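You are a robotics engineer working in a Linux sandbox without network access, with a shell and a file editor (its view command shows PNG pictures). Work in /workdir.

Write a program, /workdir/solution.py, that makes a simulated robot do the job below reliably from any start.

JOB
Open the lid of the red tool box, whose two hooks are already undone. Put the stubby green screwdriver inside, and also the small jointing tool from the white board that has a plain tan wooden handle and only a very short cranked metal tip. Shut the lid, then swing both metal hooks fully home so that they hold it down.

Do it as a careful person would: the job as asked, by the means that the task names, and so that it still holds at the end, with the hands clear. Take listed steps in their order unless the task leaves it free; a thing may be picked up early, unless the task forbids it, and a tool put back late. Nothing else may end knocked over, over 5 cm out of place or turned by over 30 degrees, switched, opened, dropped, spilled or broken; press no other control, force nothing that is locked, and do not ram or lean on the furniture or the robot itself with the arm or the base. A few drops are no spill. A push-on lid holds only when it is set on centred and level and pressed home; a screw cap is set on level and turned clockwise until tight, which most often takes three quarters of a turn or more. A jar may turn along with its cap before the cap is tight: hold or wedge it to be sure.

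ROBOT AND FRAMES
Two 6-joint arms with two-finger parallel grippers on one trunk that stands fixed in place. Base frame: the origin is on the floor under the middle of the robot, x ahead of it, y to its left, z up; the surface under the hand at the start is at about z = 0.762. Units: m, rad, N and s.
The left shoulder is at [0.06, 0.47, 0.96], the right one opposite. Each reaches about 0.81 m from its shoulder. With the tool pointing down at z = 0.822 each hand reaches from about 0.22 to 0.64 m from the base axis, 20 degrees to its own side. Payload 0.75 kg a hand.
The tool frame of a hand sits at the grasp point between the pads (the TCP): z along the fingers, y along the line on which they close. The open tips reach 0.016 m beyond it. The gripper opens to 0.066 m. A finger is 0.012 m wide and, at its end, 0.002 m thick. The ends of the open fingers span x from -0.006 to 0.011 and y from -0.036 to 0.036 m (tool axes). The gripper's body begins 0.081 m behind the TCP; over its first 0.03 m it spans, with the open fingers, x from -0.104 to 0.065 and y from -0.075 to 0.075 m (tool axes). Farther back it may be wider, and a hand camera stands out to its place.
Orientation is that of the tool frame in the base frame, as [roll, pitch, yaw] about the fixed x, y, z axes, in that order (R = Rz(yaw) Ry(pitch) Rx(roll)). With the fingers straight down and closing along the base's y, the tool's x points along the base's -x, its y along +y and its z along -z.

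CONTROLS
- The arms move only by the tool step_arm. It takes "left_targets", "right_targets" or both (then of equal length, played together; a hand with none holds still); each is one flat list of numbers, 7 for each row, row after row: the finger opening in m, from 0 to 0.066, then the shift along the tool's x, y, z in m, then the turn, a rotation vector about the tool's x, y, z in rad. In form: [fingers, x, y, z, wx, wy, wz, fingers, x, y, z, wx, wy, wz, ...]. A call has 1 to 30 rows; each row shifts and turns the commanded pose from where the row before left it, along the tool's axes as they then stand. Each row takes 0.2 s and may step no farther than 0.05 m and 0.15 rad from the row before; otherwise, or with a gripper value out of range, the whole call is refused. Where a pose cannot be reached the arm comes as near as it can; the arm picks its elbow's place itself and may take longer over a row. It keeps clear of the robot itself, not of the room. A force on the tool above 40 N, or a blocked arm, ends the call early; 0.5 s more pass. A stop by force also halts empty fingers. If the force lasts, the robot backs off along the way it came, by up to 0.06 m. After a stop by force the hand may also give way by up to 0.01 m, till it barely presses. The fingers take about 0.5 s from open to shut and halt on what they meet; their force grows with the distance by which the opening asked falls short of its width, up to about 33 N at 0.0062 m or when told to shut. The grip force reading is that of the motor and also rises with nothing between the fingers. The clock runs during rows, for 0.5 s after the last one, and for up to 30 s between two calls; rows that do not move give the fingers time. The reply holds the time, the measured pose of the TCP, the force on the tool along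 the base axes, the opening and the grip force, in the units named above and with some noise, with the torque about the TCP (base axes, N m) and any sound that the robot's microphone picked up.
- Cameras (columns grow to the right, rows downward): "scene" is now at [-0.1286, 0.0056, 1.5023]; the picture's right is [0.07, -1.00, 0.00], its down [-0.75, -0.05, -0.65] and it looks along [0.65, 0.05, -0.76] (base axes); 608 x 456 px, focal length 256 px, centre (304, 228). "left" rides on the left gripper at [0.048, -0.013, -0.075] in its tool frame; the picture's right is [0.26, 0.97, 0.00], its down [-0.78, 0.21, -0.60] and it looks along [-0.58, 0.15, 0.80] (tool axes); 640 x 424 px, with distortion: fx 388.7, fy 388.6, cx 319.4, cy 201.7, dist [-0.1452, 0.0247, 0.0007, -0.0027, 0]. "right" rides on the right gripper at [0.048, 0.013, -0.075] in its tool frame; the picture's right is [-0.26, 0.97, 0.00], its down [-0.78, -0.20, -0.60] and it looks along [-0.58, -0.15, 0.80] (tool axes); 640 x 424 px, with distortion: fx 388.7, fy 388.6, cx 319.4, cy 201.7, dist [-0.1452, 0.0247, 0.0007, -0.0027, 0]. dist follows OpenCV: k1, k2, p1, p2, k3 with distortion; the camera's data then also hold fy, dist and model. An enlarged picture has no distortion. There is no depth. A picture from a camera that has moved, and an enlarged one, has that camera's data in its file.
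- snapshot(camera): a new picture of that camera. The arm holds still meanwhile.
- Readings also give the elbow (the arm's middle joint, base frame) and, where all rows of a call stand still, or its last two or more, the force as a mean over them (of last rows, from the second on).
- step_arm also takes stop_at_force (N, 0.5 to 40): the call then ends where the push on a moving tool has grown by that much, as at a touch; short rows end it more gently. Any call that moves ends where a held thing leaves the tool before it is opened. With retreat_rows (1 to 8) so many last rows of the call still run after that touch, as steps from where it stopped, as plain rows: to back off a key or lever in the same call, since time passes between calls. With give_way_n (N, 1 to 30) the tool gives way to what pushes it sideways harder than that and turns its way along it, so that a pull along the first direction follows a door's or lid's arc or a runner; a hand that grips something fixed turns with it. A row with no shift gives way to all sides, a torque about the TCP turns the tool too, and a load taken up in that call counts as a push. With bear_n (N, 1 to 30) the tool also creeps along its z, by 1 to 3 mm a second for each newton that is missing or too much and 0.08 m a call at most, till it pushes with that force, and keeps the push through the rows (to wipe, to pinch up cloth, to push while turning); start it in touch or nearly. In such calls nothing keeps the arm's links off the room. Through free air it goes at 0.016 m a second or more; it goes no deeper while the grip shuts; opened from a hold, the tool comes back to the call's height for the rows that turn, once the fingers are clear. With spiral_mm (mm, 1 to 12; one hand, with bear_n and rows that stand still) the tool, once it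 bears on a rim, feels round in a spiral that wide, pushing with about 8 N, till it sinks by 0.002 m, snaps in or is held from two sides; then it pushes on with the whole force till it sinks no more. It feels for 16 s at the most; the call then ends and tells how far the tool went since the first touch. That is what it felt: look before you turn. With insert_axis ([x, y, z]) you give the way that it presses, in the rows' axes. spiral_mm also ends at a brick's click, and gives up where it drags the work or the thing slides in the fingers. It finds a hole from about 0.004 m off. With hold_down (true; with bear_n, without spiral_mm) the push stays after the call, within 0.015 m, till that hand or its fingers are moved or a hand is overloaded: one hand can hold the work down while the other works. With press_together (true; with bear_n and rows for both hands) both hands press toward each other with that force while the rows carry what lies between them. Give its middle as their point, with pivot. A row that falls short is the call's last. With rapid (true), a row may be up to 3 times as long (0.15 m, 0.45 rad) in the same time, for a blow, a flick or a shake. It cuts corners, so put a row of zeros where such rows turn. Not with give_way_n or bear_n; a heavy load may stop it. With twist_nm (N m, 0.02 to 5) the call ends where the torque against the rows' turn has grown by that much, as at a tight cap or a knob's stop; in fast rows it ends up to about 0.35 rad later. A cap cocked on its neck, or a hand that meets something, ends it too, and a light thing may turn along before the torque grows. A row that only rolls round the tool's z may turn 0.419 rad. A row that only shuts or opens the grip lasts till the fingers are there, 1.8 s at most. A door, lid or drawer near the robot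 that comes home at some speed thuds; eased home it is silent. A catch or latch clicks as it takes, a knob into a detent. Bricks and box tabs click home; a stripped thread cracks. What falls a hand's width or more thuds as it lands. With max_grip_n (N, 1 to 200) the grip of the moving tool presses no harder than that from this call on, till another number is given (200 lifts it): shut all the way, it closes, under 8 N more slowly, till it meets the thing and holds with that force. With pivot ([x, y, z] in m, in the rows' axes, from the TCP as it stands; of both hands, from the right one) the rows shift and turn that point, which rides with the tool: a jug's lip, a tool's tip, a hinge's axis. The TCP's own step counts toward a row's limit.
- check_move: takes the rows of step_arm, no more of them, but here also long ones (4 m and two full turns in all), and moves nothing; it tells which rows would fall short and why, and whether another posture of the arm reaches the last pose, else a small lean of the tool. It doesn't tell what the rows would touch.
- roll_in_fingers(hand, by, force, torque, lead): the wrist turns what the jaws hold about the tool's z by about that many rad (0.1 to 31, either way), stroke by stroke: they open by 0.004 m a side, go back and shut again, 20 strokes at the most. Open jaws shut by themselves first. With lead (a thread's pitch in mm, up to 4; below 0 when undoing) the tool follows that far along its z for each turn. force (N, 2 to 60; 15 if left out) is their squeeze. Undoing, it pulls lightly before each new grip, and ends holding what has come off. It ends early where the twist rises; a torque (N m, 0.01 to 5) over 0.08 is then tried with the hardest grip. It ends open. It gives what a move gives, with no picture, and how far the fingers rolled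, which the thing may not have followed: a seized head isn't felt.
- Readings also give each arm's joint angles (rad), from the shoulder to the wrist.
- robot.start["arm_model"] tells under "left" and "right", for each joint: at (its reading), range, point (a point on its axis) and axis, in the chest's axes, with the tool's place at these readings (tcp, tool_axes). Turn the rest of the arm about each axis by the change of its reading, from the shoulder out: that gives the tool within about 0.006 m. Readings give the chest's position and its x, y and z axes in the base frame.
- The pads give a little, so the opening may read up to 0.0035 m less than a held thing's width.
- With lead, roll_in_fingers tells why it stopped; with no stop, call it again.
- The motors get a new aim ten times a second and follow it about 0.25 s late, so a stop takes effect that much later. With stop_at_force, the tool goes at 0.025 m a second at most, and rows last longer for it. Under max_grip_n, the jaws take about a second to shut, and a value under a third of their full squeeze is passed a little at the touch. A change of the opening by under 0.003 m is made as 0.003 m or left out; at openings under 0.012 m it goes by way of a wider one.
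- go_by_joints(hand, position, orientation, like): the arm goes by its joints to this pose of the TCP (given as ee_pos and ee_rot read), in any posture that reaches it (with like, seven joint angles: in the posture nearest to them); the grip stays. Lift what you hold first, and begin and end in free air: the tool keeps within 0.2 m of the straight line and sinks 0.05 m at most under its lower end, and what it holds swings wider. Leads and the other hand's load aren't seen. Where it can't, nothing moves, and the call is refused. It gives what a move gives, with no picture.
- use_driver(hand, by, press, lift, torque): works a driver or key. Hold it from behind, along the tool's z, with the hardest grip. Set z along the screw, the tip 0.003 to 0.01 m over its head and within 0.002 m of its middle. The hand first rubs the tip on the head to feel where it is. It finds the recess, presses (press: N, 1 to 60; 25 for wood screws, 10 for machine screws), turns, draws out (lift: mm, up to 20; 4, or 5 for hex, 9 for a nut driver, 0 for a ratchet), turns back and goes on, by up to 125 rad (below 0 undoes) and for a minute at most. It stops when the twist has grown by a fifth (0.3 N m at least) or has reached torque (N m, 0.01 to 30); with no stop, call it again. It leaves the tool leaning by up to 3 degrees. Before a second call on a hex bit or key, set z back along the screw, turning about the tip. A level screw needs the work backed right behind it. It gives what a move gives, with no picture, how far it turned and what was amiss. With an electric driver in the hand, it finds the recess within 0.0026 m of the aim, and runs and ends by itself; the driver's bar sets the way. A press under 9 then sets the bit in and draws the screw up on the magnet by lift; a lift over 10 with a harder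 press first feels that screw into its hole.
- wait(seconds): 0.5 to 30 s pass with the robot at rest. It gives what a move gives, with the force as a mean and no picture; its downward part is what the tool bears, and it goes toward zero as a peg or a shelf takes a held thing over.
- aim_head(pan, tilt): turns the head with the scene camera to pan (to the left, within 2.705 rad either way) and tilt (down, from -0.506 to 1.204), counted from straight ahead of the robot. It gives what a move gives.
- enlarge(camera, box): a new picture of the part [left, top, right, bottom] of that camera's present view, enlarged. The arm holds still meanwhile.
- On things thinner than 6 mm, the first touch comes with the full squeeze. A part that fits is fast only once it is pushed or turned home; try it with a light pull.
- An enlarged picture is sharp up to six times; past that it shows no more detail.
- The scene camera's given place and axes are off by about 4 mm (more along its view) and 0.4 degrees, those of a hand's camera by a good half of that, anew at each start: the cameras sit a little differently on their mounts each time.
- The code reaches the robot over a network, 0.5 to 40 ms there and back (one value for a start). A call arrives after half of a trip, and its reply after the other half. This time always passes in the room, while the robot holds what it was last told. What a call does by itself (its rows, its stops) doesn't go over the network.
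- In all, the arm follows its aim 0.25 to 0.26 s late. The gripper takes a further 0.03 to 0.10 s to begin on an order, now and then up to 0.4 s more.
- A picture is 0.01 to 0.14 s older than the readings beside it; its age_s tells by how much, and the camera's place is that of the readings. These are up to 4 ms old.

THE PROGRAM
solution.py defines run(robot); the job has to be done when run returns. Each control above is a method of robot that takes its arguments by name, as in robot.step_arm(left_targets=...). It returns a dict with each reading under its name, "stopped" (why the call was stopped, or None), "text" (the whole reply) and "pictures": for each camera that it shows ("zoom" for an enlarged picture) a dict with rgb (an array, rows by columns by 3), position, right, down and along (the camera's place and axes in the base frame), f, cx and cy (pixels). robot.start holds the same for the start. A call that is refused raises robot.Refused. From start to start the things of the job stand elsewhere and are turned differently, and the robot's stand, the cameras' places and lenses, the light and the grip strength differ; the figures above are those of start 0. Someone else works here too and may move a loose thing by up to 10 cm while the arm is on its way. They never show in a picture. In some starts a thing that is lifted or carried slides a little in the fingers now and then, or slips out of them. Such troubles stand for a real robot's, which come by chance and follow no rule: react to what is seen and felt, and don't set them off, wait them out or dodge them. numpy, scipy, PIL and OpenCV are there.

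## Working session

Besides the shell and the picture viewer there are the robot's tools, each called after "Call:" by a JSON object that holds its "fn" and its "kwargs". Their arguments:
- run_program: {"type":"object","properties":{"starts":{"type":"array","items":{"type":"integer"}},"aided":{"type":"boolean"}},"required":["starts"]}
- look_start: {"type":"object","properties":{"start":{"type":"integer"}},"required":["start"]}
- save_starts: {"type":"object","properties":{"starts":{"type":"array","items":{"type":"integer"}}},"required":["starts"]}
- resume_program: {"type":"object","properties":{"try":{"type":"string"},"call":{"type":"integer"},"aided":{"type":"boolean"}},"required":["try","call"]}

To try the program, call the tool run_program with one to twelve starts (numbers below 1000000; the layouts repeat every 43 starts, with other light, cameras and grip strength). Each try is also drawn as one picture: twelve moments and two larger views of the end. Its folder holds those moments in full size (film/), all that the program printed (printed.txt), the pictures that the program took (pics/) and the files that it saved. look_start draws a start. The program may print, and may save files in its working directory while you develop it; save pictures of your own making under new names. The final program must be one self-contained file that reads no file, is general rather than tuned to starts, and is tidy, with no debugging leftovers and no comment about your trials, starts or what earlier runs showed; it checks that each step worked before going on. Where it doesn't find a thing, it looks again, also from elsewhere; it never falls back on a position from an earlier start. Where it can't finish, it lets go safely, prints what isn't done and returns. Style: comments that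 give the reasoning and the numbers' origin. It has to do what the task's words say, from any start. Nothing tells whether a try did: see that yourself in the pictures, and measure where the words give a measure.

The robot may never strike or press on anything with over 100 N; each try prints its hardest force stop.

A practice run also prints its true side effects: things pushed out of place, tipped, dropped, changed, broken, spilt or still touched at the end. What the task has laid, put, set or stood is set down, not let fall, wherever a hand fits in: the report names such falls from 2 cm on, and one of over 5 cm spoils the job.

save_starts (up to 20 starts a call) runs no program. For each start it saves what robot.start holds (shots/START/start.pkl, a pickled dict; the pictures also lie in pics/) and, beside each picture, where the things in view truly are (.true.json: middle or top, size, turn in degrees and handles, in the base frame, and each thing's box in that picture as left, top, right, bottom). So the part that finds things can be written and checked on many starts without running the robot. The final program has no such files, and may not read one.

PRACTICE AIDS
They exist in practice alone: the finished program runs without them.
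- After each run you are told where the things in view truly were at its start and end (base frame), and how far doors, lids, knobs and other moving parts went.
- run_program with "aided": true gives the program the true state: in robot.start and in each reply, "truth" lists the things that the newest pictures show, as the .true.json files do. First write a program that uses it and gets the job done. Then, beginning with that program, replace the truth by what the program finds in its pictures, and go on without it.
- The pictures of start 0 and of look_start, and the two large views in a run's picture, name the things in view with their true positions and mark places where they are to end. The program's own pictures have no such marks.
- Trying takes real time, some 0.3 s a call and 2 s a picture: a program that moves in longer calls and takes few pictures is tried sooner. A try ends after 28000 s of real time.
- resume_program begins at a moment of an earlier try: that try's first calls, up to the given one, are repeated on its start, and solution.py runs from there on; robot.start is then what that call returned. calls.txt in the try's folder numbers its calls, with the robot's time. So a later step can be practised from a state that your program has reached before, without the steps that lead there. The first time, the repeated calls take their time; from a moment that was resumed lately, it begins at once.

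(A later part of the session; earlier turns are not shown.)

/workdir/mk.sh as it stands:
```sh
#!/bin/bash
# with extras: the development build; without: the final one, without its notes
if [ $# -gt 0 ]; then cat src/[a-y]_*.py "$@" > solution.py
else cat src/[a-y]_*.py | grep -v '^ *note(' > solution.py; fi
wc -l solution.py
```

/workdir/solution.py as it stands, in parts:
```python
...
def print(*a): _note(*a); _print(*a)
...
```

```bash
cd /workdir && cat src/f_job.py
```

```text
# ---------------------------------------------------------------- the job
SLIDE, LID = "slide", "lid"        # a piece of work is named by these, a tool or a hook's end
Held = namedtuple("Held", "tool side grasp way_back opening")
# A tool in full sight scores over SURE; other tools, edges and shadows seldom reach LIKELY.
LIKELY, SURE = 0.46, 0.55


class Unseen(Trouble):
    """No camera can be brought to a place."""


def holds(tool, width):
    """Whether the fingers stand as they do on a tool's handle, which tapers."""
    return -0.009 < width - 2 * tool.radius < 0.006


def nearest_first(places, point):
    return sorted(places, key=lambda entry: np.linalg.norm(entry[0][:2] - point[:2]))


class Job:
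    def __init__(self, robot):
        self.robot = robot
        self.estimate = Estimate()
        self.arms = Arms(robot, self.estimate)
        self.overview = Picture(robot.start["pictures"]["scene"], HEAD, None)
        self.home = None                   # where the box belongs
        self.last_seen = None              # where it stood, unless a hand has been at it since
        self.tin = None
        self.calibrated = False
        self.places = {}                   # of the tools outside the box, as last seen
        self.lost = {}                     # where those were last whose place isn't known
        self.misses = dict.fromkeys(TOOLS, 0)
        self.stowed = {}                   # of those laid in it, in its frame
        self.held = None
        self.pushes = dict.fromkeys(ENDS, 0)
        self.undone = dict.fromkeys(ENDS, HOOK_UNDONE)     # how far each hook stands open
        self.hooked = set()
        self.setbacks = 0                  # tries that have failed since the last step that worked
        self.slides = 0
        self.way_out = []                  # the moves that take the hands safely off their work

    @property
    def box(self):
        return self.estimate.box

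    @property
    def lid(self):
        return self.estimate.lid

    # ------------------------------------------------------------ what is in the way
    def room(self, weight=1, but=None):
        """The solids beside the box.  The weight is for when a hand is to come close to them."""
        tin = [] if self.tin is None else tin_solids(self.tin, weight)
        tools = [tool_solids(tool, pose) for tool, pose in self.places.items() if tool is not but]
        return sum(tools, BODY + tin + [slab(TABLE, weight)])

    def room_for(self, tool, box):
        """What a hand that stows a tool has to mind."""
        inside = [tool_solids(other, box @ pose) for other, pose in self.stowed.items()]
        return sum(inside, self.room(3, tool))

    def obstacles(self, side):
        """All that a travelling arm keeps off: also the board behind the box, with its clutter."""
        solids = self.room() + [slab(TABLE + 0.07)] + arm_solids(-side, self.arms[-side].q)
        if self.home is not None:
            board = place(self.home, OUTLINE)[:, 0].max() + 0.04
            solids += [slab(CLUTTER_TOP, start=board), *box_solids(self.box, self.lid)]
        return solids

    # ------------------------------------------------------------ getting about
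    def travel(self, side, pose):
        arm = self.arms[side]
        ways = plan_travels(side, arm.q, joints(side, pose)[0], arm.opening, self.obstacles(side),
                            arm.load)
        way = next(filter(partial(self.arms.can_go, side), itertools.islice(ways, 30)), None)
        if way is None:
            raise Trouble(f"the {arm.name} arm finds no free way")
        self.arms.play({side: way}, FAST)

    def park(self, *sides):
        """Takes hands up and aside, out of the scene camera's sight of the bench."""
        for side in sides or NAME:
            rest = shift([0.28, -0.55 * side, 1.16]) @ DOWN
            if apart(self.arms[side].pose, rest)[0] > 0.05:
                self.travel(side, rest)

    def approach(self, side, path, opening):
        """Goes to the first pose of a path at the box and looks.  Returns the path, corrected.

        Where the lid's angle proves different, the path's first three poses go with the lid.
        """
        box, lid = self.box, self.lid
        self.arms.open(side, opening)
        self.travel(side, path[0])
        self.check_box(self.look(side))
        if apart(box, self.box)[0] > 0.025:
            raise Trouble("the box has been moved")
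        self.last_seen = None
        swung = lid_pose((self.lid - lid) * (np.arange(len(path)) < 3))
        return self.box @ swung @ inv(box) @ path

    def letting_go(self, side, opening, path):
        return [partial(self.arms.open, side, opening),
                partial(self.arms.follow, side, path, 2 * SLOW)]

    def leave(self, way_out=None):
        """Takes the hands off their work.  If that is interrupted, a further call goes on."""
        self.way_out = way_out or self.way_out
        while self.way_out:
            self.way_out[0]()
            del self.way_out[0]

    # ------------------------------------------------------------ looking
    def develop(self, data, camera):
        picture = Picture(data, camera, self.arms[camera].motors if camera else None)
        picture.pose = self.estimate.camera(picture)
        balls = [arm_balls(side, arm.q, arm.width, arm.load) for side, arm in self.arms.items()]
        picture.mask(*(np.concatenate(part) for part in zip(*balls)))
        return picture

    def look(self, side):
        return self.develop(self.robot.snapshot(camera=NAME[side])["pictures"][NAME[side]], side)

    def zoom(self, point, radius):
        """The scene camera's enlarged picture of what lies within this radius of a point."""
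        size = np.array(self.overview.rgb.shape[1::-1])
        half = radius * self.overview.focal[0] / np.linalg.norm(point - self.overview.eye)
        half = np.minimum(half * size / size[1], size / 2)
        middle = np.clip(self.overview.pixels(np.asarray(point)), half, size - half)
        frame = [int(round(value)) for value in np.r_[middle - half, middle + half]]
        return self.develop(self.robot.enlarge(camera="scene", box=frame)["pictures"]["zoom"], HEAD)

    def view(self, side, target, distance, wish=-Z, near=None):
        """Takes a hand's camera to see a point, and looks."""
        arm = self.arms[side]
        plan = plan_view(target, distance, wish, side, arm.mount, arm.q if near is None else near,
                         self.obstacles(side))
        if not plan:
            raise Unseen(f"the {arm.name} camera can't be brought to look")
        self.arms.open(side, OPEN)
        self.travel(side, plan.path[0])
        return self.look(side)

    def side_for(self, point):
        """The arm on a point's side; the other one makes way."""
        side = LEFT if point[1] > 0 else RIGHT
        self.park(-side)
        return side

    def learn(self, picture):
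        tin = [] if self.tin is None else tin_solids(self.tin)
        return self.estimate.learn(picture, BODY[:1] + tin)

    def check_box(self, picture):
        """Refines the box's pose from a hand's picture, or else from the scene camera's."""
        if not self.learn(picture) and not self.learn(self.zoom(self.box[:3, 3] + 0.1 * Z, 0.27)):
            raise Trouble("the box is not where it was")

    def survey(self):
        """Finds out where the box and the tin stand, and whether the box is open."""
        self.park()
        picture = self.zoom([0.42, 0, TABLE + 0.1], 0.42)
        self.find_tin(picture)
        self.find_box(picture)
        if self.home is None:
            self.find_front()
            self.home = self.box
        elif self.last_seen is not None and apart(self.last_seen, self.box)[0] > 0.015:
            self.home = self.box @ inv(self.last_seen) @ self.home     # someone else has moved it
        self.last_seen = self.box

    def find_box(self, picture):
        """Searches the whole bench each time: near a wrong place the long edges may fit as well."""
        angles = [0] if self.home is None else [0, LID_OPEN]
        found = [(*search_box(picture, angle), angle) for angle in angles]
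        note("lid", np.round([f[0] for f in found], 2))
        _, x, y, yaw, angle = max(found, key=lambda fit: fit[0] + 0.05 * (fit[-1] == self.lid))
        if not angle and self.home is not None:    # shut, the box looks alike from front and back
            yaw += np.pi * (np.cos(yaw - yaw_of(self.home)) < 0)
        far, turned = apart(self.box, on_bench(x, y, yaw))
        if far > 0.012 or turned > 0.07:
            self.estimate.set_box(on_bench(x, y, yaw), 0.01)
        self.estimate.loosen_box(0.004)
        self.estimate.set_lid(angle)
        if not self.learn(self.zoom(self.box[:3, 3] + 0.1 * Z, 0.29)):
            raise Trouble("the tool box is not to be seen")

    def find_front(self):
        """Turns the box's frame so that its x points to the side with the hooks."""
        self.estimate.x[2] += np.pi * (self.box[0, 0] > 0)
        picture = self.zoom(place(self.box, [[HALF_W, 0, 0.1]])[0], 0.17)
        self.learn(picture)
        scores = [hook_scores(picture, self.box, end) for end in ENDS]
        note("front", [(float(s.max().round(2)), float(np.median(s).round(2)), int(s.argmax() - 10)) for s in scores])
        self.estimate.x[2] -= np.pi * (np.mean([s.max() - np.median(s) for s in scores]) < 0.12)

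    def find_tin(self, picture):
        """Finds the tin, the one tall thing beside the box."""
        score, tin = search_tin(picture, search_tin(picture)[1])
        if self.tin is None or score > 0.7:        # else the open lid hides it
            self.tin = tin
        note("tin", score, tin)

    def calibrate(self):
        """Shows the box to each hand's camera from two postures, to learn that arm's offsets."""
        for side in NAME:
            middle = self.box[:3, 3] + 0.1 * Z
            inward = unit((middle - shoulder(side)) * [1, 1, 0])
            for wish in (0.7 * inward - Z, 0.5 * np.cross(inward, Z) * side - 0.2 * inward - Z):
                self.check_box(self.view(side, middle - 0.04 * inward, 0.33, wish))
            self.park(side)
        self.home = self.last_seen = self.box
        self.calibrated = True

    # ------------------------------------------------------------ the lid
    def take_handle(self, side, path):
        path = self.approach(side, path, BAR_OPENING)
        self.way_out[:0] = self.letting_go(side, BAR_OPENING, path[1::-1])
        self.arms.move(side, between(path[0], path[1], 0.6))
        self.arms.settle(side, path[1])
        if not 0.005 < self.arms.grip(side, 0, 20) < 0.017:
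            raise Trouble("the fingers missed the lid's handle")
        return path

    def lowering(self, side, path):
        """The moves that ease the lid home by its handle and let go, from where it is held.

        The hand aims 3 mm low, so that the lid rests before the fingers open.
        """
        down = np.array([*path[:-2], slide(2, -0.003) @ path[-2]])
        return [partial(self.arms.follow, side, down, SLOW / 2, ease=0.03),
                partial(self.estimate.set_lid, 0), *self.letting_go(side, BAR_OPENING, path[-2:])]

    def raising(self, side, swing):
        """The moves that carry the lid to wide open on the forked fingers and draw them off."""
        return [partial(self.arms.follow, side, swing[2:-1], ease=0.015),
                partial(self.estimate.set_lid, LID_OPEN),
                partial(self.arms.follow, side, swing[-2:], 2 * SLOW)]

    def relay(self, side, pose):
        """Makes ready for the other hand to take the lid over from this one, at this pose.

        Under the lid's weight the hand lags, which is made up for once; still the lid stands a few
        degrees off, and the box has slid some millimetres.  Should the handing over fail, the
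        other hand has to be gone before the lid goes back.
        """
        self.arms.move(side, pose)
        self.estimate.set_lid(RELAY, 0.045)
        self.estimate.loosen_box(0.006)
        self.way_out.insert(0, partial(self.park, -side))

    def lid_plans(self):
        """Plans for the handle and the fork, with their paths in the box's frame."""
        ease, *plans = plan_lid(self.box, self.room())
        if ease < -0.5:
            raise Trouble("the lid is out of reach")
        return [plan and plan._replace(path=inv(self.box) @ plan.path) for plan in plans]

    def open_lid(self):
        handle, fork = self.lid_plans()
        path = self.take_handle(handle.side, self.box @ handle.path)
        self.way_out = self.lowering(handle.side, path[-2::-1])
        if fork:
            self.arms.move(handle.side, path[2:-1])
            self.relay(handle.side, path[-2])
            swing = self.approach(fork.side, self.box @ fork.path, OPEN)
            self.way_out[:0] = self.letting_go(fork.side, OPEN, swing[2::-1])
            self.arms.move(fork.side, between(swing[0], swing[1], 0.4))
            self.arms.move(fork.side, swing[1:3])
            self.leave([*self.letting_go(handle.side, BAR_OPENING, path[-2:]),
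                        partial(self.park, handle.side), *self.raising(fork.side, swing)])
        else:
            # The grip ends 10 mm short of the lid's stop, lest the box tip; the lid goes the rest
            # on the open fingers.  They open 5 mm a side only: a tip that digs into the lid sticks.
            short = between(path[-2], path[-3], 0.01 / apart(path[-2], path[-3])[0])
            self.arms.move(handle.side, [*path[2:-2], short], ease=0.01)
            self.estimate.set_lid(LID_OPEN)
            self.leave(self.letting_go(handle.side, 0.022, np.array([short, *path[-2:]])))

    def shut_lid(self):
        handle, fork = self.lid_plans()
        if fork:
            swing = self.approach(fork.side, self.box @ fork.path[::-1], OPEN)[::-1]
            self.way_out = self.raising(fork.side, swing)
            self.arms.move(fork.side, between(swing[-1], swing[-2], 0.4))
            self.arms.move(fork.side, swing[-2:1:-1])
            self.relay(fork.side, swing[2])
        path = self.take_handle(handle.side, self.box @ handle.path[::-1])
        way_out = self.lowering(handle.side, path[1:])
        if fork:           # 3 degrees up take the lid off the fork, which would drag the box along
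            self.arms.move(handle.side, self.box @ lid_pose(0.05) @ inv(self.box) @ path[1])
            way_out[:0] = [partial(self.arms.follow, fork.side, swing[2::-1]),
                           partial(self.park, fork.side)]
        self.leave(way_out)

    # ------------------------------------------------------------ the tools
    def sweep(self, tool):
        """Pictures of all places where a tool may lie, each with a middle and a radius to search.

        The scene camera comes first.  Then the hands look, beginning where the tool was last, or
        else where the box hides the board from the scene camera.
        """
        low = (TABLE + BOARD_TOP) / 2 + tool.radius
< truncated lines 307-413 >
..., 0.004)
        self.spot(tool, self.look(side), 0.33, 0.005)
        pose = self.places[tool] @ slide(0, 0.75 * (inv(self.places[tool]) @ whole)[0, 3])
        path = pose @ path
        self.lose(tool, pose)
        self.misses[tool] += 1
        self.way_out = self.letting_go(side, plan.opening, path[2::-1])
        self.arms.open(side, plan.opening)
        self.arms.settle(side, between(path[1], path[2], 0.25))
        self.arms.lower(side, path[2:3])
        width = self.arms.grip(side, 0)
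        note("grip", tool.name, width)
        if not holds(tool, width):
            raise Trouble(f"the fingers missed the {tool.name}")
        self.misses[tool] -= 1
        grasp = grasp_of(pose, arm.pose)
        # A crank may hang down, if the tool lay on something or turns in the fingers.
        rolls = turn(0, np.sign(pose[2, 2]) * degrees(0, 90, 45))
        arm.load = np.concatenate([tool_balls(tool, inv(grasp) @ roll) for roll in rolls])
        self.held = Held(tool, side, grasp, np.array([path[3], path[1], arm.pose]), plan.opening)
        self.leave([partial(self.arms.follow, side, path[2:], 2 * SLOW)])

    def check_grip(self):
        """Tells whether a tool is still between the fingers, and forgets it if it isn't."""
        if self.held:
            arm = self.arms[self.held.side]
            if not holds(self.held.tool, self.arms.grip(arm.side, 0)):
                self.lose(self.held.tool, arm.pose)
                self.held = arm.load = None
        return bool(self.held)

    def lay(self, way, opening):
        """Lowers the held tool along a way, from the first pose of it, and lets go."""
        tool, side, grasp = self.held[:3]
        arm = self.arms[side]
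        self.way_out = [partial(self.arms.follow, side, way[::-1], 2 * SLOW)]
        self.arms.settle(side, way[0], 0.005)
        self.arms.lower(side, way[1:], 1.5 * SLOW)
        if not self.check_grip():
            raise Trouble(f"the {tool.name} has slipped out of the fingers")
        laid = arm.pose @ inv(grasp)
        self.held = arm.load = None
        self.lost[tool] = laid[:3, 3]
        self.leave(self.letting_go(side, opening, way[::-1]))
        return laid

    def put(self):
        """Lays the held tool in the box, and looks that it is there."""
        tool, side, grasp, way_back, _ = self.held
        if self.in_box(way_back[-1, :3, 3]):       # it had fallen in: it is only set down afresh
            laid = self.put_back()
        else:
            plan = self.lid and plan_put(tool, grasp, self.box, self.room_for(tool, self.box), side)
            if not plan:
                self.put_back()
                raise Trouble(f"the {tool.name} can't be laid in the box as it was held")
            laid = self.lay(self.approach(side, plan.path[::-1], 0), plan.opening)
        self.stowed[tool] = inv(self.box) @ laid
        picture = self.view(side, middle_of(tool, laid), 0.3)
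        self.learn(picture)
        floor = np.r_[laid[:2, 3], TABLE + WALL + tool.radius]
        score, state = self.matches(tool, picture, floor, 0.08, degrees(0, 355, 5))[0]
        note("  inside", round(float(score), 2), state)
        # The fingers held it down to the floor, so a faint match in the shade there is believed,
        # and one elsewhere only if it is beyond doubt.
        pose = lying(tool, state) if score > 0.37 else self.find(tool, SURE)
        if pose is None:
            print(f"The {tool.name} was laid on the box's floor, but is not to be seen there.")
        elif self.in_box(pose[:3, 3]):
            self.stowed[tool] = inv(self.box) @ pose
        else:
            del self.stowed[tool]
            self.places[tool] = pose
            raise Trouble(f"the {tool.name} has not stayed in the box")

    def put_back(self):
        self.travel(self.held.side, self.held.way_back[0])
        return self.lay(self.held.way_back, self.held.opening)

    def stow(self, tool):
        fallen_in = self.in_box(self.places[tool][:3, 3])
        _, plan = self.stow_plan(tool, self.box)
        if fallen_in and (not plan or self.misses[tool] > 2):      # no hand fits in there
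            self.stowed[tool] = inv(self.box) @ self.places.pop(tool)
        elif plan:
            self.pick(tool, plan)
            self.put()
        else:
            self.lose(tool, self.places[tool])
            raise Trouble(f"no hand can both take the {tool.name} and lay it in the box")

    # ------------------------------------------------------------ the hooks
    def hook_views(self, end):
        """Pictures of a hook: the scene camera's if that faces it, then a hand's from three sides."""
        target = place(self.box, [[HALF_W + 0.01, end * (HOOK_Y + 0.015), HOOK_Z + 0.03]])[0]
        if self.box[0, 0] < 0:
            self.park()
            yield self.zoom(target, 0.12)
        side = LEFT if end * self.box[1, 1] > 0 else RIGHT
        self.park(-side)
        for aside in 0, 0.6, -0.6:
            with suppress(Unseen):
                yield self.view(side, target, 0.2, self.box[:3, :3] @ [-1, aside, -1])

    def check_hook(self, end):
        """Looks that a hook is home.  One picture errs by up to 4 degrees, so more may have a say.

        The oftener a hook was pushed, the likelier it is that a few degrees are such an error.
        """
        scores = np.zeros(len(HOOK_ANGLES))
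        for picture in self.hook_views(end):
            self.check_box(picture)
            scores += hook_scores(picture, self.box, end)
            note("hook", end, scores.max().round(2), np.median(scores).round(2), scores.argmax() - 10)
            if -6.5 < np.degrees(HOOK_ANGLES[scores.argmax()]) < 2.5 + self.pushes[end]:
                return
        self.undone[end] = max(HOOK_ANGLES[scores.argmax()], 0)
        raise Trouble("a hook is not fully home")

    def shut_hook(self, end):
        plan = plan_hook(self.box, self.room(0.6), end, self.undone[end], seed=self.setbacks)
        if plan.merit < -0.015:
            raise Trouble("a hook is out of reach")
        side, arm = plan.side, self.arms[plan.side]
        path = self.approach(side, plan.path, OPEN)
        self.way_out = [partial(self.arms.follow, side, path[::-1])]
        self.arms.move(side, between(path[0], path[1], 0.4))
        self.arms.settle(side, path[1], 0.003)
        self.arms.move(side, path[2:-1])
        self.arms.move(side, between(path[-2], path[-1], 0.5))     # each stop corrects the lag
        self.pushes[end] += 1
        # An outstretched arm yields across its reach, and the finger would slide off the tab.  So
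        # the last press mostly follows that give.  The finger leaves up and outward, lest it drag
        # the tab back.
        inward = -end * self.box[:3, 1]
        beyond = (0.005 + 0.003 * self.pushes[end]) * (inward + 2 * arm.give(inward)) / 3
        self.arms.move(side, [path[-1], shift(beyond) @ path[-1]], pressing=True)
        note("hook pressed", (arm.pose[:3, 3] - path[-1, :3, 3]) @ self.box[:3, :3] * 1000)
        back = shift(self.box[:3, :3] @ [0.004, 0.012 * end, 0.012]) @ arm.pose
        self.leave([partial(self.arms.move, side, [back, path[0]], 2 * SLOW)])
        self.estimate.loosen_box(0.003)
        self.check_hook(end)
        self.hooked.add(end)

    # ------------------------------------------------------------ sliding the box
    def ease(self, box, work):
        """The merit of the best way to do a piece of work with the box standing here."""
        if work == SLIDE:
            return min(map(merit, plan_slide(self.box, box, self.room()))) + 0.004
        if work == LID:
            return plan_lid(box, self.room())[0]
        if work in ENDS:                   # a finger that grazes the box still pushes the hook
            return plan_hook(box, self.room(0.6), work).merit + 0.005
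        return 1 if self.in_box(self.places[work][:3, 3]) else self.stow_plan(work, box, 0.009)[0]

    def stands(self, shifts=(-0.02, 0, 0.02)):
        """Other places for the box as (cost, pose), the cheapest first.

        It stays within these shifts and 24 degrees of where it belongs, no nearer the board and
        little nearer the bench's edge.  That leaves 2 cm for what the pushes on the hooks add.
        A slide costs 6 mm of merit, each further one more, and 3 mm for each 0.1 m that the
        box's walls then stand off their place.
        """
        x, y, yaw = grid(shifts, shifts, degrees(-24, 24, 6))
        boxes = shift(np.c_[x, y, 0 * x]) @ self.home @ turn(2, yaw)
        was, then = place(self.home, OUTLINE), place(boxes, OUTLINE)
        ways = np.linalg.norm(then - place(self.box, OUTLINE), axis=2).mean(1)
        free = ((ways > 0.015) & (then[..., 0].max(1) < was[:, 0].max() + 0.005)
                & (then[..., 0].min(1) > was[:, 0].min() - 0.025))
        costs = 0.006 + 0.003 * self.slides + 0.03 * np.linalg.norm(then - was, axis=2).mean(1)
        return [(costs[i], boxes[i]) for i in np.argsort(costs) if free[i]]

    def make_room(self, works):
        """Slides the open box if it is astray or stands badly for the work left.  Tells if it did.

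        A place is worth the least merit of that work, up to 9 mm; at the present one a lack counts
        double, as a shut box offers no wall to take it by.  If no place will do for all the work,
        one is sought for the next piece alone.  To free a tool that has fallen beside it, the box
        may for a while go farther than the 5 cm and 30 degrees within which it has to end.
        """
        def worth(box, wanted, to_beat):
            least = 0.009
            for work in list(wanted):
                least = min(least, self.ease(box, work))
                if least <= to_beat:       # at the next place this is likely to fail again
                    wanted.sort(key=lambda other: other != work)
                    break
            return least

        far, turned = apart(self.home, self.box)
        most = -0.011 if far > 0.04 or turned > np.radians(28) else 0.009
        for wanted in (list(works), [works[0]]):
            present = worth(self.box, wanted, -0.012)
            best = max(min(present, 2 * present, most) - 0.002 * self.setbacks, -0.012)
            wanted, goal = [SLIDE, *wanted], None
            for cost, stand in self.stands():
                if 0.009 - cost > best:
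                    value = worth(stand, wanted, best + cost) - cost
                    best, goal = (value, stand) if value > best else (best, goal)
            if best > -0.012:
                break
        else:
            wider = self.stands(np.linspace(-0.08, 0.08, 5)) if works[0] in TOOLS else []
            goal = next((stand for _, stand in wider
                         if all(self.ease(stand, work) > 0.003 for work in wanted)), None)
        note("room", len(works), round(best * 1000), goal is not None and (twist(inv(self.box) @ goal)[[0, 1, 5]] * [1000, 1000, 57.3]).round())
        if goal is not None:
            self.slide_box(goal)
        return goal is not None

    def slide_box(self, goal):
        first, paths = self.box, {}
        self.slides += 1
        for _, side, opening, path in plan_slide(first, goal, self.room()):
            path = paths[side] = self.approach(side, self.box @ inv(first) @ path, opening)
            self.way_out = [partial(self.arms.open, side, opening), *self.way_out,
                            partial(self.arms.back_off, side)]
            self.arms.move(side, between(path[0], path[1], 0.5))
            self.arms.settle(side, path[1])
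            self.arms.grip(side, 0, 20)
            note("pinch", side, self.arms[side].width, (place(inv(self.box) @ self.arms[side].pose, [TIP])[0] * 1000).round())
        ways = {side: self.arms[side].along(path[2:-1]) for side, path in paths.items()}
        try:
            self.arms.play(ways, SLOW / 2)
        finally:                           # the box has come about as far as the hands have
            come = sum(apart(path[1], self.arms[side].pose)[0] for side, path in paths.items())
            whole = sum(apart(path[1], path[-2])[0] for path in paths.values())
            self.estimate.set_box(between(first, goal, come / whole), 0.006)
        self.leave()

    # ------------------------------------------------------------ the order of things
    def do(self, work):
        if work in TOOLS:
            self.stow(work)
        elif work in ENDS:
            self.shut_hook(work)
        elif self.lid:
            self.shut_lid()
        else:
            self.open_lid()

    def advance(self):
        """Looks how things stand and does the next step.  Tells whether all is done."""
        self.check_grip()
        self.leave()
        if self.held:
            self.put()
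        self.survey()
        missing = tuple(tool for tool in TOOLS if tool not in self.stowed)
        undone = tuple(end for end in sorted(ENDS, key=self.pushes.get) if end not in self.hooked)
        works = ((*missing, LID) if self.lid else (LID, *missing) * bool(missing)) + undone
        unplaced = [tool for tool in missing if tool not in self.places]
        if not self.calibrated:
            self.calibrate()
        elif unplaced:
            pose = self.find(unplaced[0])
            if pose is None:
                raise Trouble(f"the {unplaced[0].name} is not to be seen")
            self.places[unplaced[0]] = pose
        elif works:
            if not (self.lid and self.make_room(works)):
                self.setbacks += 1
                self.do(works[0])
            self.setbacks = 0
        else:
            return True
        return False

    def give_up(self):
        """Sets down what is held, takes the hands away and says what is left to do."""
        def set_down():
            if self.check_grip():
                self.put_back()

        for step in self.leave, set_down, self.leave, self.park:
            with suppress(Trouble):
                step()
        left = [f"put the {tool.name} in the box" for tool in TOOLS if tool not in self.stowed]
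        left += ["shut the lid"] * bool(left or self.lid)
        left += ["swing the hooks home"] * (len(self.hooked) < len(ENDS))
        print("Not done:", ", ".join(left or ["look the work over"]))


def run(robot):
    job = Job(robot)
    troubles = []
    for _ in range(70):                    # the job takes about a dozen steps if nothing goes amiss
        try:
            if job.advance():
                print("Both tools are in the box, the lid is shut and both hooks are home.",
                      f"The box stands {100 * apart(job.home, job.box)[0]:.1f} cm from its place.")
                return
            troubles.append(None)
        except Trouble as trouble:
            print(f"Trying again, as {trouble}.")
            troubles.append("halted" if isinstance(trouble, Halted) else str(trouble))
            if troubles[-8:].count(troubles[-1]) > 3:
                break
    job.give_up()
```

```bash
cd /workdir && sed -i 's/troubles\[-8:\].count(troubles\[-1\]) > 3/troubles[-10:].count(troubles[-1]) > 4/' src/f_job.py && ./mk.sh && python /tmp/unused.py; awk 'length>100 {print FILENAME": "FNR": "length}' solution.py; grep -n "note\b\|truth\|open(" solution.py | head -20; sed -n 300,420p src/f_job.py
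```

```text
2138 solution.py
def run
undefined set()
solution.py: 1937: 102
1290:    def open(self, side, opening):
1535:        self.arms.open(side, opening)
1582:        self.arms.open(side, OPEN)
1853:        self.arms.open(side, plan.opening)
    def sweep(self, tool):
        """Pictures of all places where a tool may lie, each with a middle and a radius to search.

        The scene camera comes first.  Then the hands look, beginning where the tool was last, or
        else where the box hides the board from the scene camera.
        """
        low = (TABLE + BOARD_TOP) / 2 + tool.radius
        on_tin = np.r_[self.tin, TIN_TOP + tool.radius]
        eye = self.overview.eye
        sight = self.box[:3, 3] + LID_TOP * Z - eye
        hint = self.lost.get(tool, eye + sight * (low - eye[2]) / sight[2])
        tiles = nearest_first([(np.array([0.52, y, low]), 0.28) for y in (-0.4, 0, 0.4)], hint)
        spots = [(point, 0.17) for point in
                 np.array(grid((0.31, 0.49, 0.67), np.linspace(-0.6, 0.6, 7), [low])).T]
        inside = place(self.box, [(0, y, WALL + tool.radius) for y in (-0.1, 0.1)])
        spots += [(point, 0.12) for point in inside if self.lid]
        self.park()
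        for middle, radius in [(on_tin, TIN_R)] * (tool is SCREWDRIVER) + tiles:
            yield self.zoom(middle, radius + 0.04), middle, radius
        for middle, radius in nearest_first(spots + [(on_tin, TIN_R)], hint):
            with suppress(Unseen):
                yield self.view(self.side_for(middle), middle, 0.36), middle, radius

    def matches(self, tool, picture, middle, radius, yaws):
        """The best few matches as (score, state), weighed by their place.

        The shade in the box costs about 0.07, and a lost tool is seldom far from where it was.
        """
        found = ToolSearch(picture, tool, middle, radius).matches(yaws, tool.overs, 3)
        return best_first(
            (score + 0.07 * self.in_box(state)
             - 0.15 * np.linalg.norm(state[:2] - self.lost.get(tool, state)[:2]), state)
            for score, state in found)

    def find(self, tool, least=LIKELY):
        """A tool's pose, or None.  A likely match is checked at once, doubtful ones at the end."""
        doubtful = []
        for picture, middle, radius in self.sweep(tool):
            for score, state in self.matches(tool, picture, middle, radius, degrees(0, 355, 5)):
                note("  match", picture.camera, round(float(score), 2), state)
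                if score > LIKELY:
                    score, pose = self.confirm(tool, picture.eye, state)
                    if score > SURE:
                        return pose
                doubtful.append((score, picture.eye, state))
        checked = best_first(self.confirm(tool, *match[1:]) for match in best_first(doubtful)[:4])
        return checked[0][1] if checked and checked[0][0] > least else None

    def confirm(self, tool, eye, state):
        """Looks at a match from another side.  Returns its score and its pose.

        The two lines of sight cross at the tool, which tells what it lies on.
        """
        first = unit(state[:3] - eye)
        aside = unit(first * [1, 1, 0] + 1e-6)
        try:
            picture = self.view(self.side_for(state), middle_of(tool, lying(tool, state)), 0.28,
                                -Z - 0.5 * aside)
        except Unseen:
            return 0, None
        yaws = state[3] + degrees(-20, 20, 5)
        score, state = self.matches(tool, picture, state[:3], 0.04, yaws)[0]
        second = unit(state[:3] - picture.eye)
        reach = np.linalg.lstsq(np.c_[second, -first], eye - picture.eye, rcond=None)[0][0]
        # The crossing errs by a few millimetres, mostly upward, and tells little where the lines
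        # are nearly parallel.
        height = picture.eye[2] + reach * second[2] if first @ second < 0.96 else state[2]
        state[:3] += second * (self.rest_height(tool, state, height) - state[2]) / second[2]
        note("  confirm", round(float(score), 2), state, round(height, 4), np.degrees(np.arccos(first @ second)).round())
        return score, lying(tool, state)

    def rest_height(self, tool, point, height):
        """The height of a tool's axis: on the level that fits a measured height, if one does."""
        ground = TABLE + WALL * self.in_box(point)
        levels = np.array([ground, BOARD_TOP, TIN_TOP]) + tool.radius
        level = levels[levels < height + 0.006].max(initial=levels[0])
        return level if height - level < 0.012 else height - 0.004

    def in_box(self, point):
        x, y, z = place(inv(self.box), [point[:3]])[0]
        return abs(x) < HALF_W and abs(y) < HALF_L and z < RIM / 2

    def spot(self, tool, picture, least, radius=0.013):
        """Corrects a tool's place from a hand's picture, where it should score at least so much."""
        self.learn(picture)
        pose = self.places[tool]
        search = ToolSearch(picture, tool, pose[:3, 3], radius)
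        score, state = search.matches(yaw_of(pose) + degrees(-10, 10, 5), [pose[2, 2] < 0])[0]
        note("  spot", round(float(score), 2), state, ((state[:3] - pose[:3, 3]) @ pose[:3, :3] * 1000).round(1))
        if score < least:
            self.lose(tool, pose)
            raise Trouble(f"the {tool.name} is not where it was")
        self.places[tool] = lying(tool, state)

    def lose(self, tool, pose):
        self.places.pop(tool, None)
        self.lost[tool] = pose[:3, 3]

    def stow_plan(self, tool, box, enough=0.012):
        """After a miss the fingers try another site, as something may lie beside the first."""
        site = (0, 0.5, -0.5)[self.misses[tool] % 3]
        return plan_stow(tool, self.places[tool], box, self.room_for(tool, box), site, enough)

    def pick(self, tool, plan):
        side, arm, pose = plan.side, self.arms[plan.side], self.places[tool]
        path, near = inv(pose) @ plan.path, joints(side, plan.path[0])[0]
        self.spot(tool, self.view(side, middle_of(tool, pose), 0.26, near=near), 0.42)
        # The nearer pictures are from much the posture of the grip, so that the arm's own error
        # cancels.  But they show only a part of the tool, so along it they count only a quarter.
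        whole = self.places[tool]
        self.travel(side, whole @ path[0])
        self.spot(tool, self.look(side), 0.37)
        self.way_out = [partial(self.arms.follow, side, self.places[tool] @ path[1::-1], 2 * SLOW)]
        self.arms.settle(side, self.places[tool] @ path[1], 0.004)
        self.spot(tool, self.look(side), 0.33, 0.005)
        pose = self.places[tool] @ slide(0, 0.75 * (inv(self.places[tool]) @ whole)[0, 3])
        path = pose @ path
        self.lose(tool, pose)
        self.misses[tool] += 1
        self.way_out = self.letting_go(side, plan.opening, path[2::-1])
        self.arms.open(side, plan.opening)
```

```bash
cd /workdir && cat src/a_geom.py
```

```text
"""Puts the stubby screwdriver and the short jointer into the red tool box and hooks its lid shut.

Things are found by fitting their known shapes to the pictures.  The same fits of the box tell
how far each arm truly is from where its motors say.  Every move is planned against a model of
the arms and of what stands on the bench, since the box leaves them little room and reach.

The job goes in steps: open the lid, stow each tool, shut the lid, push each hook home.  Before
every step the robot looks afresh at how things stand, so one that has failed, a tool that has
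slipped or a thing that someone has moved only means that the step is planned and done again.
"""
import copy
import itertools
from collections import namedtuple
from contextlib import suppress
from functools import partial

import cv2
import numpy as np
from scipy.interpolate import interp1d
from scipy.ndimage import maximum_filter1d
from scipy.spatial.transform import Rotation

# ---------------------------------------------------------------- measures (m, rad)
TABLE = 0.762                      # height of the bench top, as given
# The tool box in its own frame: origin under its middle, x toward the hooks, y along the
# hinge, z up.  Measured on enlarged pictures.
HALF_W, HALF_L = 0.095, 0.2
RIM, LID_TOP, WALL = 0.12, 0.162, 0.003
HINGE = np.array([-0.097, 0, RIM])
LID_OPEN = np.radians(105)         # the lid rests on its stop here
BAR_Z, BAR_HALF, BAR_R = 0.194, 0.06, 0.006            # the lid's handle
HOOK_Y, HOOK_Z = 0.11, 0.092       # the hooks' pivots; a hook stands upright when home
HOOK_UNDONE = np.radians(52)       # an undone hook leans outward this far, unless it is knocked
PIN_Z = 0.139
# A hook's boss, arm, head and thumb tab, as corners in its frame (y points outward).
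HOOK_PARTS = np.array([[(2, -7, -7), (8, 16, 10)], [(2, 6, 10), (8, 16, 52)],
                       [(2, -8, 52), (8, 16, 64)], [(8, 8, 44), (26, 16, 64)]]) / 1000
ENDS = -1, 1                       # the box's ends, and the hooks there, go by the sign of their y
TIN_R, TIN_TOP = 0.074, 0.923      # the paint tin
BOARD_TOP = 0.78                   # the white board
CLUTTER_TOP = 0.87                 # the heads of the mixing paddles on it

# The two tools, each in a frame at the middle of its handle with x toward the tip: the handle's
# radius and half length, its outline as (x, radius), the line of the metal as (x, y), and the
# pitch and roll at which the tool comes to rest.
Tool = namedtuple("Tool", "name radius half outline metal pitch roll overs")
SCREWDRIVER = Tool("screwdriver", 0.0168, 0.027,
                   ((-0.027, 0.004), (-0.0245, 0.012), (-0.019, 0.0175), (0, 0.017),
                    (0.008, 0.0155), (0.015, 0.0132), (0.022, 0.0135), (0.026, 0.0105)),
                   ((0.027, 0), (0.065, 0)), 0.06, 0, (0,))
JOINTER = Tool("jointer", 0.013, 0.06,
               ((-0.059, 0.002), (-0.058, 0.007), (-0.052, 0.0105), (-0.025, 0.0125), (0.01, 0.013),
                (0.045, 0.0115), (0.056, 0.009), (0.059, 0.003)),
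               ((0.0605, 0), (0.0655, -0.056), (0.103, -0.0545)), 0, 0.19, (0, 1))
METAL_R = 0.0028
TOOLS = SCREWDRIVER, JOINTER

# The arm's links, from the lengths between the axes in the robot's arm model.
UPPER, FORE, HAND, CRANK = 0.3058, 0.3, 0.2, 0.1959
# From shoulder to wrist: as far as is comfortable (the elbow bent by 0.5 rad), and at the very most
# (0.4 rad).  A straighter elbow may sag through to the other side, and then can't be folded again.
REACH, STRETCH = 0.587, 0.593
OPEN = 0.066
TIP = np.array([0.003, 0, 0.016])  # the middle of the shut finger tips, in the tool frame
X, Y, Z = np.eye(3)
LEFT, RIGHT = -1, 1                # the arms mirror each other, so a side is also a sign
NAME = {LEFT: "left", RIGHT: "right"}


class Trouble(Exception):
    """A step that can't be finished."""


# ---------------------------------------------------------------- poses: 4x4, also in stacks
def unit(v):
    v = np.asarray(v, float)
    return v / np.linalg.norm(v, axis=-1, keepdims=True)


def shift(p):
    p = np.asarray(p, float)
    T = np.zeros(p.shape[:-1] + (4, 4)) + np.eye(4)
    T[..., :3, 3] = p
    return T


def turn(axis, angle):
    """Rotation about the x, y or z axis (0, 1, 2)."""
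    angle = np.asarray(angle, float)
    T = np.zeros(angle.shape + (4, 4)) + np.eye(4)
    i, j = (axis + 1) % 3, (axis + 2) % 3
    T[..., i, i] = T[..., j, j] = np.cos(angle)
    T[..., j, i] = np.sin(angle)
    T[..., i, j] = -np.sin(angle)
    return T


def slide(axis, length):
    return shift(np.asarray(length, float)[..., None] * np.eye(3)[axis])


def nudge(v):
    """Pose from a shift and a rotation vector."""
    T = shift(v[:3])
    T[:3, :3] = Rotation.from_rotvec(v[3:]).as_matrix()
    return T


def twist(T):
    """Shift and rotation vector of a pose."""
    return np.r_[T[:3, 3], Rotation.from_matrix(T[:3, :3]).as_rotvec()]


def inv(T):
    return np.linalg.inv(T)


def place(T, points):
    """Points (n, 3) of a frame, carried by its pose or stack of poses."""
    return np.asarray(points, float) @ np.swapaxes(T[..., :3, :3], -1, -2) + T[..., None, :3, 3]


def grid(*axes):
    """All combinations of the values, one array for each axis."""
    return [a.ravel() for a in np.meshgrid(*axes, indexing="ij")]


def degrees(first, last, step):
    return np.radians(np.arange(first, last + step / 2, step))


def on_bench(x, y, yaw, z=TABLE):
    return shift(np.stack(np.broadcast_arrays(x, y, z), -1)) @ turn(2, yaw)


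def yaw_of(T):
    return np.arctan2(T[..., 1, 0], T[..., 0, 0])


def between(first, last, t):
    """The pose at the fraction t of the straight way from one pose to another."""
    return first @ nudge(t * twist(inv(first) @ last))


def apart(a, b):
    """Distance and angle between two poses."""
    v = twist(inv(a) @ b)
    return np.linalg.norm(v[:3]), np.linalg.norm(v[3:])


def best_first(options):
    return sorted(options, key=lambda option: -option[0])


DOWN = turn(1, np.pi)              # fingers straight down, closing along y
# Points all round the box, 25 mm apart and a little above the bench.
OUTLINE = np.array([(x * HALF_W / 4, y * HALF_L / 8, 0.03) for x in range(-4, 5)
                    for y in range(-8, 9) if abs(x) == 4 or abs(y) == 8])


def lid_pose(angle):
    """Carries what belongs to the shut lid to this opening angle, in the box frame."""
    return shift(HINGE) @ turn(1, -np.asarray(angle)) @ shift(-HINGE)


def lying(tool, states):
    """Poses of a tool at rest, from (x, y, z, yaw, over): a cranked tip may lie to either side."""
    x, y, z, yaw, over = np.moveaxis(states, -1, 0)
    roll = np.where(over, np.pi - tool.roll, tool.roll)
    return on_bench(x, y, yaw, z) @ turn(1, tool.pitch) @ turn(0, roll)


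def hook_pose(end, angle):
    """Frame of the hook at the box's +y or -y end: z along its arm, x out of the face."""
    return shift([HALF_W, end * HOOK_Y, HOOK_Z]) @ turn(0, -end * np.asarray(angle))


# ---------------------------------------------------------------- the arms' kinematics
def shoulder(side):
    return np.array([0.06, -0.47 * side, 0.96])


def links(side, q):
    """Poses of the elbow, the wrist and the tool for joint angles (..., 6)."""
    q = np.moveaxis(np.asarray(q, float), -1, 0)
    elbow = shift(shoulder(side)) @ turn(2, side * q[0]) @ turn(1, q[1] + CRANK) @ slide(2, UPPER)
    wrist = elbow @ turn(1, q[2] - CRANK) @ slide(2, FORE)
    tool = wrist @ turn(2, side * q[3]) @ turn(1, q[4]) @ turn(2, side * q[5]) @ slide(2, HAND)
    return elbow, wrist, tool


def tool_pose(side, q):
    return links(side, q)[2]


def joints(side, T, longest=UPPER + FORE - 1e-6):
    """Joint angles (elbow up, wrist bent forward) for tool poses, and the reach to spare.

    The reach to spare is in metres; what the joints have left to their limits is counted
    in at 0.12 m a radian.  Below zero a pose is not used: a stretched arm reads its own
    friction as a large force, a straight wrist turns wildly, and within 0.17 m of the
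    shoulder's upright axis the hand may meet the arm's own base.  Where the wrist would be
    farther than longest from the shoulder, the angles fall short of the pose.
    """
    v = T[..., :3, 3] - HAND * T[..., :3, 2] - shoulder(side)
    far = np.linalg.norm(v, axis=-1)
    d = np.clip(far, 0.05, longest)
    heading = np.arctan2(v[..., 1], v[..., 0])
    lean = (np.arctan2(np.hypot(v[..., 0], v[..., 1]), v[..., 2])
            - np.arccos((UPPER ** 2 + d ** 2 - FORE ** 2) / (2 * UPPER * d)))
    bend = np.arccos((d ** 2 - UPPER ** 2 - FORE ** 2) / (2 * UPPER * FORE))
    M = turn(1, -lean - bend) @ turn(2, -heading) @ T
    q = np.stack([side * heading, lean - CRANK, bend + CRANK,
                  side * np.arctan2(M[..., 1, 2], M[..., 0, 2]),
                  np.arccos(np.clip(M[..., 2, 2], -1, 1)),
                  side * np.arctan2(M[..., 2, 1], -M[..., 2, 0])], -1)
    room = np.minimum(q - [-1.5, -1.3, -1, -2.3, 0.2, -2.93], [2.3, 1.17, 2.85, 2.3, 2.1, 2.93] - q)
    out = np.linalg.norm(T[..., :2, 3] - shoulder(side)[:2], axis=-1)
    return q, np.min([REACH - far, out - 0.17, 0.12 * room.min(-1)], 0)


# ---------------------------------------------------------------- keeping clear
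def finger_size(z):
    """Thickness and x span of a finger at tool z: a pyramid, as the pictures show it."""
    back = np.minimum(0.016 - z, 0.058)
    return 0.002 + 0.46 * back, -0.003 - 0.32 * back, 0.009 + 0.36 * back


def hand_balls(opening):
    """The gripper as balls (x, y, z, radius), the body's with 4 mm to spare."""
    balls = []
    for z in (0.015, 0.009, 0.001, -0.009, -0.021, -0.035, -0.05, -0.068):
        thick, x0, x1 = finger_size(z)
        r = thick / 2
        balls += [(x, s * (opening / 2 + r), z, r)
                  for x in np.linspace(x0 + 0.8 * r, x1 - 0.8 * r, 3) for s in (-1, 1)]
    balls += [(x, y, -0.097, 0.021)                                   # the rail
              for x in (-0.026, 0, 0.026) for y in np.linspace(-0.064, 0.064, 7)]
    balls += [(0.05, y, -0.08, 0.02) for y in (-0.012, 0.012)]        # the hand camera
    balls += [(x, y, z, 0.022)                                        # the bracket opposite
              for x, z in ((-0.05, -0.115), (-0.07, -0.115), (-0.092, -0.1))
              for y in (-0.01, 0.01)]
    balls += [(0, 0, z, 0.043) for z in (-0.14, -0.17, -0.2)]         # the wrist
    return np.array(balls)


def arm_balls(side, q, opening, load=None):
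    """Centres (..., n, 3) and radii (n) of balls that cover an arm and what it holds."""
    elbow, wrist, tool = links(side, q)
    hand = hand_balls(opening) if load is None else np.r_[hand_balls(opening), load]
    along = np.outer(np.linspace(0, -0.26, 7), Z)
    centres = [place(tool, hand[:, :3]), place(wrist, along), place(elbow, along[:5])]
    return (np.concatenate(centres, -2),
            np.r_[hand[:, 3], [0.047] * 7, 0.068, [0.055] * 4])


def tool_balls(tool, pose):
    """A tool that lies at this pose, as balls."""
    along = np.linspace(-1, 1, 5) * (tool.half - 0.7 * tool.radius)
    balls = [(x, 0, 0, tool.radius) for x in along]
    for a, b in zip(tool.metal, tool.metal[1:]):
        balls += [(x, y, 0, 0.005) for x, y in np.linspace(a, b, 4)]
    balls = np.array(balls)
    return np.c_[place(pose, balls[:, :3]), balls[:, 3]]


def middle_of(tool, pose):
    """The point half way between a tool's two ends."""
    return tool_balls(tool, pose)[[0, -1], :3].mean(0)


def block(T, low, high, weight=1):
    """A solid cuboid between two corners in the frame T.

    A gap to it counts weight times, for things that the fingers are meant to come close to.
    """
    low, high = np.asarray(low, float), np.asarray(high, float)
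    return inv(T @ shift((low + high) / 2)), np.abs(high - low) / 2, weight


def tool_solids(tool, pose):
    """A block round the handle and one round the metal."""
    return [block(pose, (part[:, :3] - part[:, 3:]).min(0), (part[:, :3] + part[:, 3:]).max(0))
            for part in np.split(tool_balls(tool, np.eye(4)), [5])]


def tray(T, z0, z1):
    """Four walls of the box's outline between two heights."""
    w, l = HALF_W, HALF_L
    return ([block(T, (s * w, -l, z0), (s * (w - WALL), l, z1)) for s in (-1, 1)]
            + [block(T, (-w, s * l, z0), (w, s * (l - WALL), z1)) for s in (-1, 1)])


def box_solids(box, angle, handle=True, hooks=True):
    """The box with its lid at this angle; the part to be worked on can be left out."""
    lid = box @ lid_pose(angle)
    if angle < 0.1:
        solids = [block(box, (-HALF_W, -HALF_L, 0), (HALF_W, HALF_L, LID_TOP))]
    else:
        solids = tray(box, 0, RIM) + tray(lid, RIM, LID_TOP)
        solids.append(block(lid, (-HALF_W, -HALF_L, LID_TOP - WALL), (HALF_W, HALF_L, LID_TOP)))
    if handle:
        solids.append(block(lid, (-BAR_R, -BAR_HALF - BAR_R, LID_TOP),
                            (BAR_R, BAR_HALF + BAR_R, BAR_Z + BAR_R)))
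    for end in (-1, 1):
        solids.append(block(lid @ shift([HALF_W, end * HOOK_Y, PIN_Z]),
                            (0, -0.004, -0.004), (0.012, 0.004, 0.004)))
        if hooks:
            solids.append(block(box, (HALF_W, end * 0.095, 0.075),
                                (HALF_W + 0.026, end * 0.175, RIM + 0.025)))
    return solids


def slab(top, weight=1, start=0):
    """Everything in front of the robot up to this height, from some distance on."""
    return block(np.eye(4), (start, -2, 0), (2, 2, top), weight)


def tin_solids(tin, weight=1):
    """The tin as an eight-sided pillar, a little wider for the ears of its bail."""
    half = (TIN_R + 0.004) * np.array([1, np.tan(np.pi / 8), 0])
    return [block(shift([*tin, 0]) @ turn(2, a), -half, half + TIN_TOP * Z, weight)
            for a in degrees(0, 135, 45)]


# The robot's own deck and the mast of its head.
BODY = [block(np.eye(4), (-1, -0.6, 0), (0.185, 0.6, 0.84)),
        block(np.eye(4), (-1, -0.25, 0), (0, 0.25, 2))]


def arm_solids(side, q):
    """An arm as an obstacle for the other one."""
    elbow, wrist, tool = links(side, q)
    return [block(tool, (-0.025, -0.05, -0.08), (0.03, 0.05, 0.016)),
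            block(tool, (-0.115, -0.085, -0.135), (0.075, 0.085, -0.06)),
            block(tool, (-0.045, -0.045, -0.24), (0.045, 0.045, -0.12)),
            block(wrist, (-0.05, -0.05, -FORE), (0.05, 0.05, 0.04)),
            block(elbow, (-0.06, -0.06, -UPPER), (0.06, 0.06, 0.06))]


def clearance(centres, radii, solids):
    """The narrowest gap between each set of balls and the solids; below zero they meet."""
    gap = np.full(centres.shape[:-2], 1.0)
    flat = centres.reshape(-1, 3).T
    for into, half, weight in solids:
        d = np.abs(into[:3, :3] @ flat + into[:3, 3:]) - half[:, None]
        away = np.sqrt((np.maximum(d, 0) ** 2).sum(0)) + np.minimum(d.max(0), 0)
        gap = np.minimum(gap, weight * (away.reshape(centres.shape[:-1]) - radii).min(-1))
    return gap


Plan = namedtuple("Plan", "merit side opening path")


def merits(side, paths, openings, scenes):
    """As in best_plans, but for every path, and falling steeply where the gap closes."""
    q, spare = joints(side, paths)
    gap = np.min([clearance(*arm_balls(side, q[:, step], openings[step]), scenes[step])
                  for step in range(len(scenes))], 0)
    spare = spare.min(1) - np.maximum(np.abs(np.diff(q, axis=1)).max((1, 2)) - 1, 0)
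    return (np.minimum(np.minimum(gap, 0.012), 3 * gap - 0.006)
            + np.minimum(np.minimum(spare, 0.03) / 3, spare))


def best_plans(paths, cost, openings, scenes, sides=(LEFT, RIGHT), load=None, count=1):
    """The best of many tool paths (n, steps, 4, 4), for any of the arms named.

    openings and scenes hold the finger opening and the solids for each step.  A path's merit
    is in metres: its narrowest gap, counted up to 12 mm, and a third of its reach to spare,
    counted up to 30 mm, less its cost.  Paths are checked in the order of the merit that they
    could have at best, so most never need it.
    """
    plans = []
    for side in sides:
        q, spare = joints(side, paths)
        spare = spare.min(1)
        smooth = np.abs(np.diff(q, axis=1)).max((1, 2), initial=0) < 1.0
        base = np.minimum(np.minimum(spare, 0.03) / 3, spare) - cost
        order = np.argsort(-base)
        order = order[(smooth & (spare > REACH - STRETCH))[order]]
        for first in range(0, len(order), 100):
            bar = plans[-1].merit if len(plans) == count else -1
            batch = order[first:first + 100]
            gap = np.full(len(batch), 0.012)
            if base[batch[0]] + gap[0] <= bar:
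                break
            for step in range(len(scenes)):
                balls = arm_balls(side, q[batch, step], openings[step], load)
                gap = np.minimum(gap, clearance(*balls, scenes[step]))
                alive = (gap > 0.001) & (gap + base[batch] > bar)
                batch, gap = batch[alive], gap[alive]
            plans += [Plan(g + base[i], side, openings[0], paths[i]) for i, g in zip(batch, gap)]
            plans = sorted(plans, key=lambda plan: -plan.merit)[:count]
    return plans


def best_plan(*args, **named):
    return next(iter(best_plans(*args, **named)), None)


def merit(plan):
    return plan.merit if plan else -1


def chain(*parts):
    """Joins poses (n, 4, 4) and paths (n, steps, 4, 4) into paths."""
    return np.concatenate([p if p.ndim == 4 else p[:, None] for p in parts], 1)
```

```bash
cd /workdir && sed -n 1937p solution.py && sed -i "s/\"\"\"Pictures of a hook: the scene camera's if that faces it, then a hand's from three sides.\"\"\"/\"\"\"Pictures of a hook: the scene camera's if it faces it, then a hand's from 3 sides.\"\"\"/" src/f_job.py && ./mk.sh && python /tmp/unused.py; awk 'length>100 {print FILENAME": "FNR": "length}' solution.py; cp solution.py final_v2.py; python -c "
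for s in range(700,712): print(s, s%43, end='; ')"
```

```text
        """Pictures of a hook: the scene camera's if that faces it, then a hand's from three sides."""
2138 solution.py
def run
undefined set()
700 12; 701 13; 702 14; 703 15; 704 16; 705 17; 706 18; 707 19; 708 20; 709 21; 710 22; 711 23; 
```

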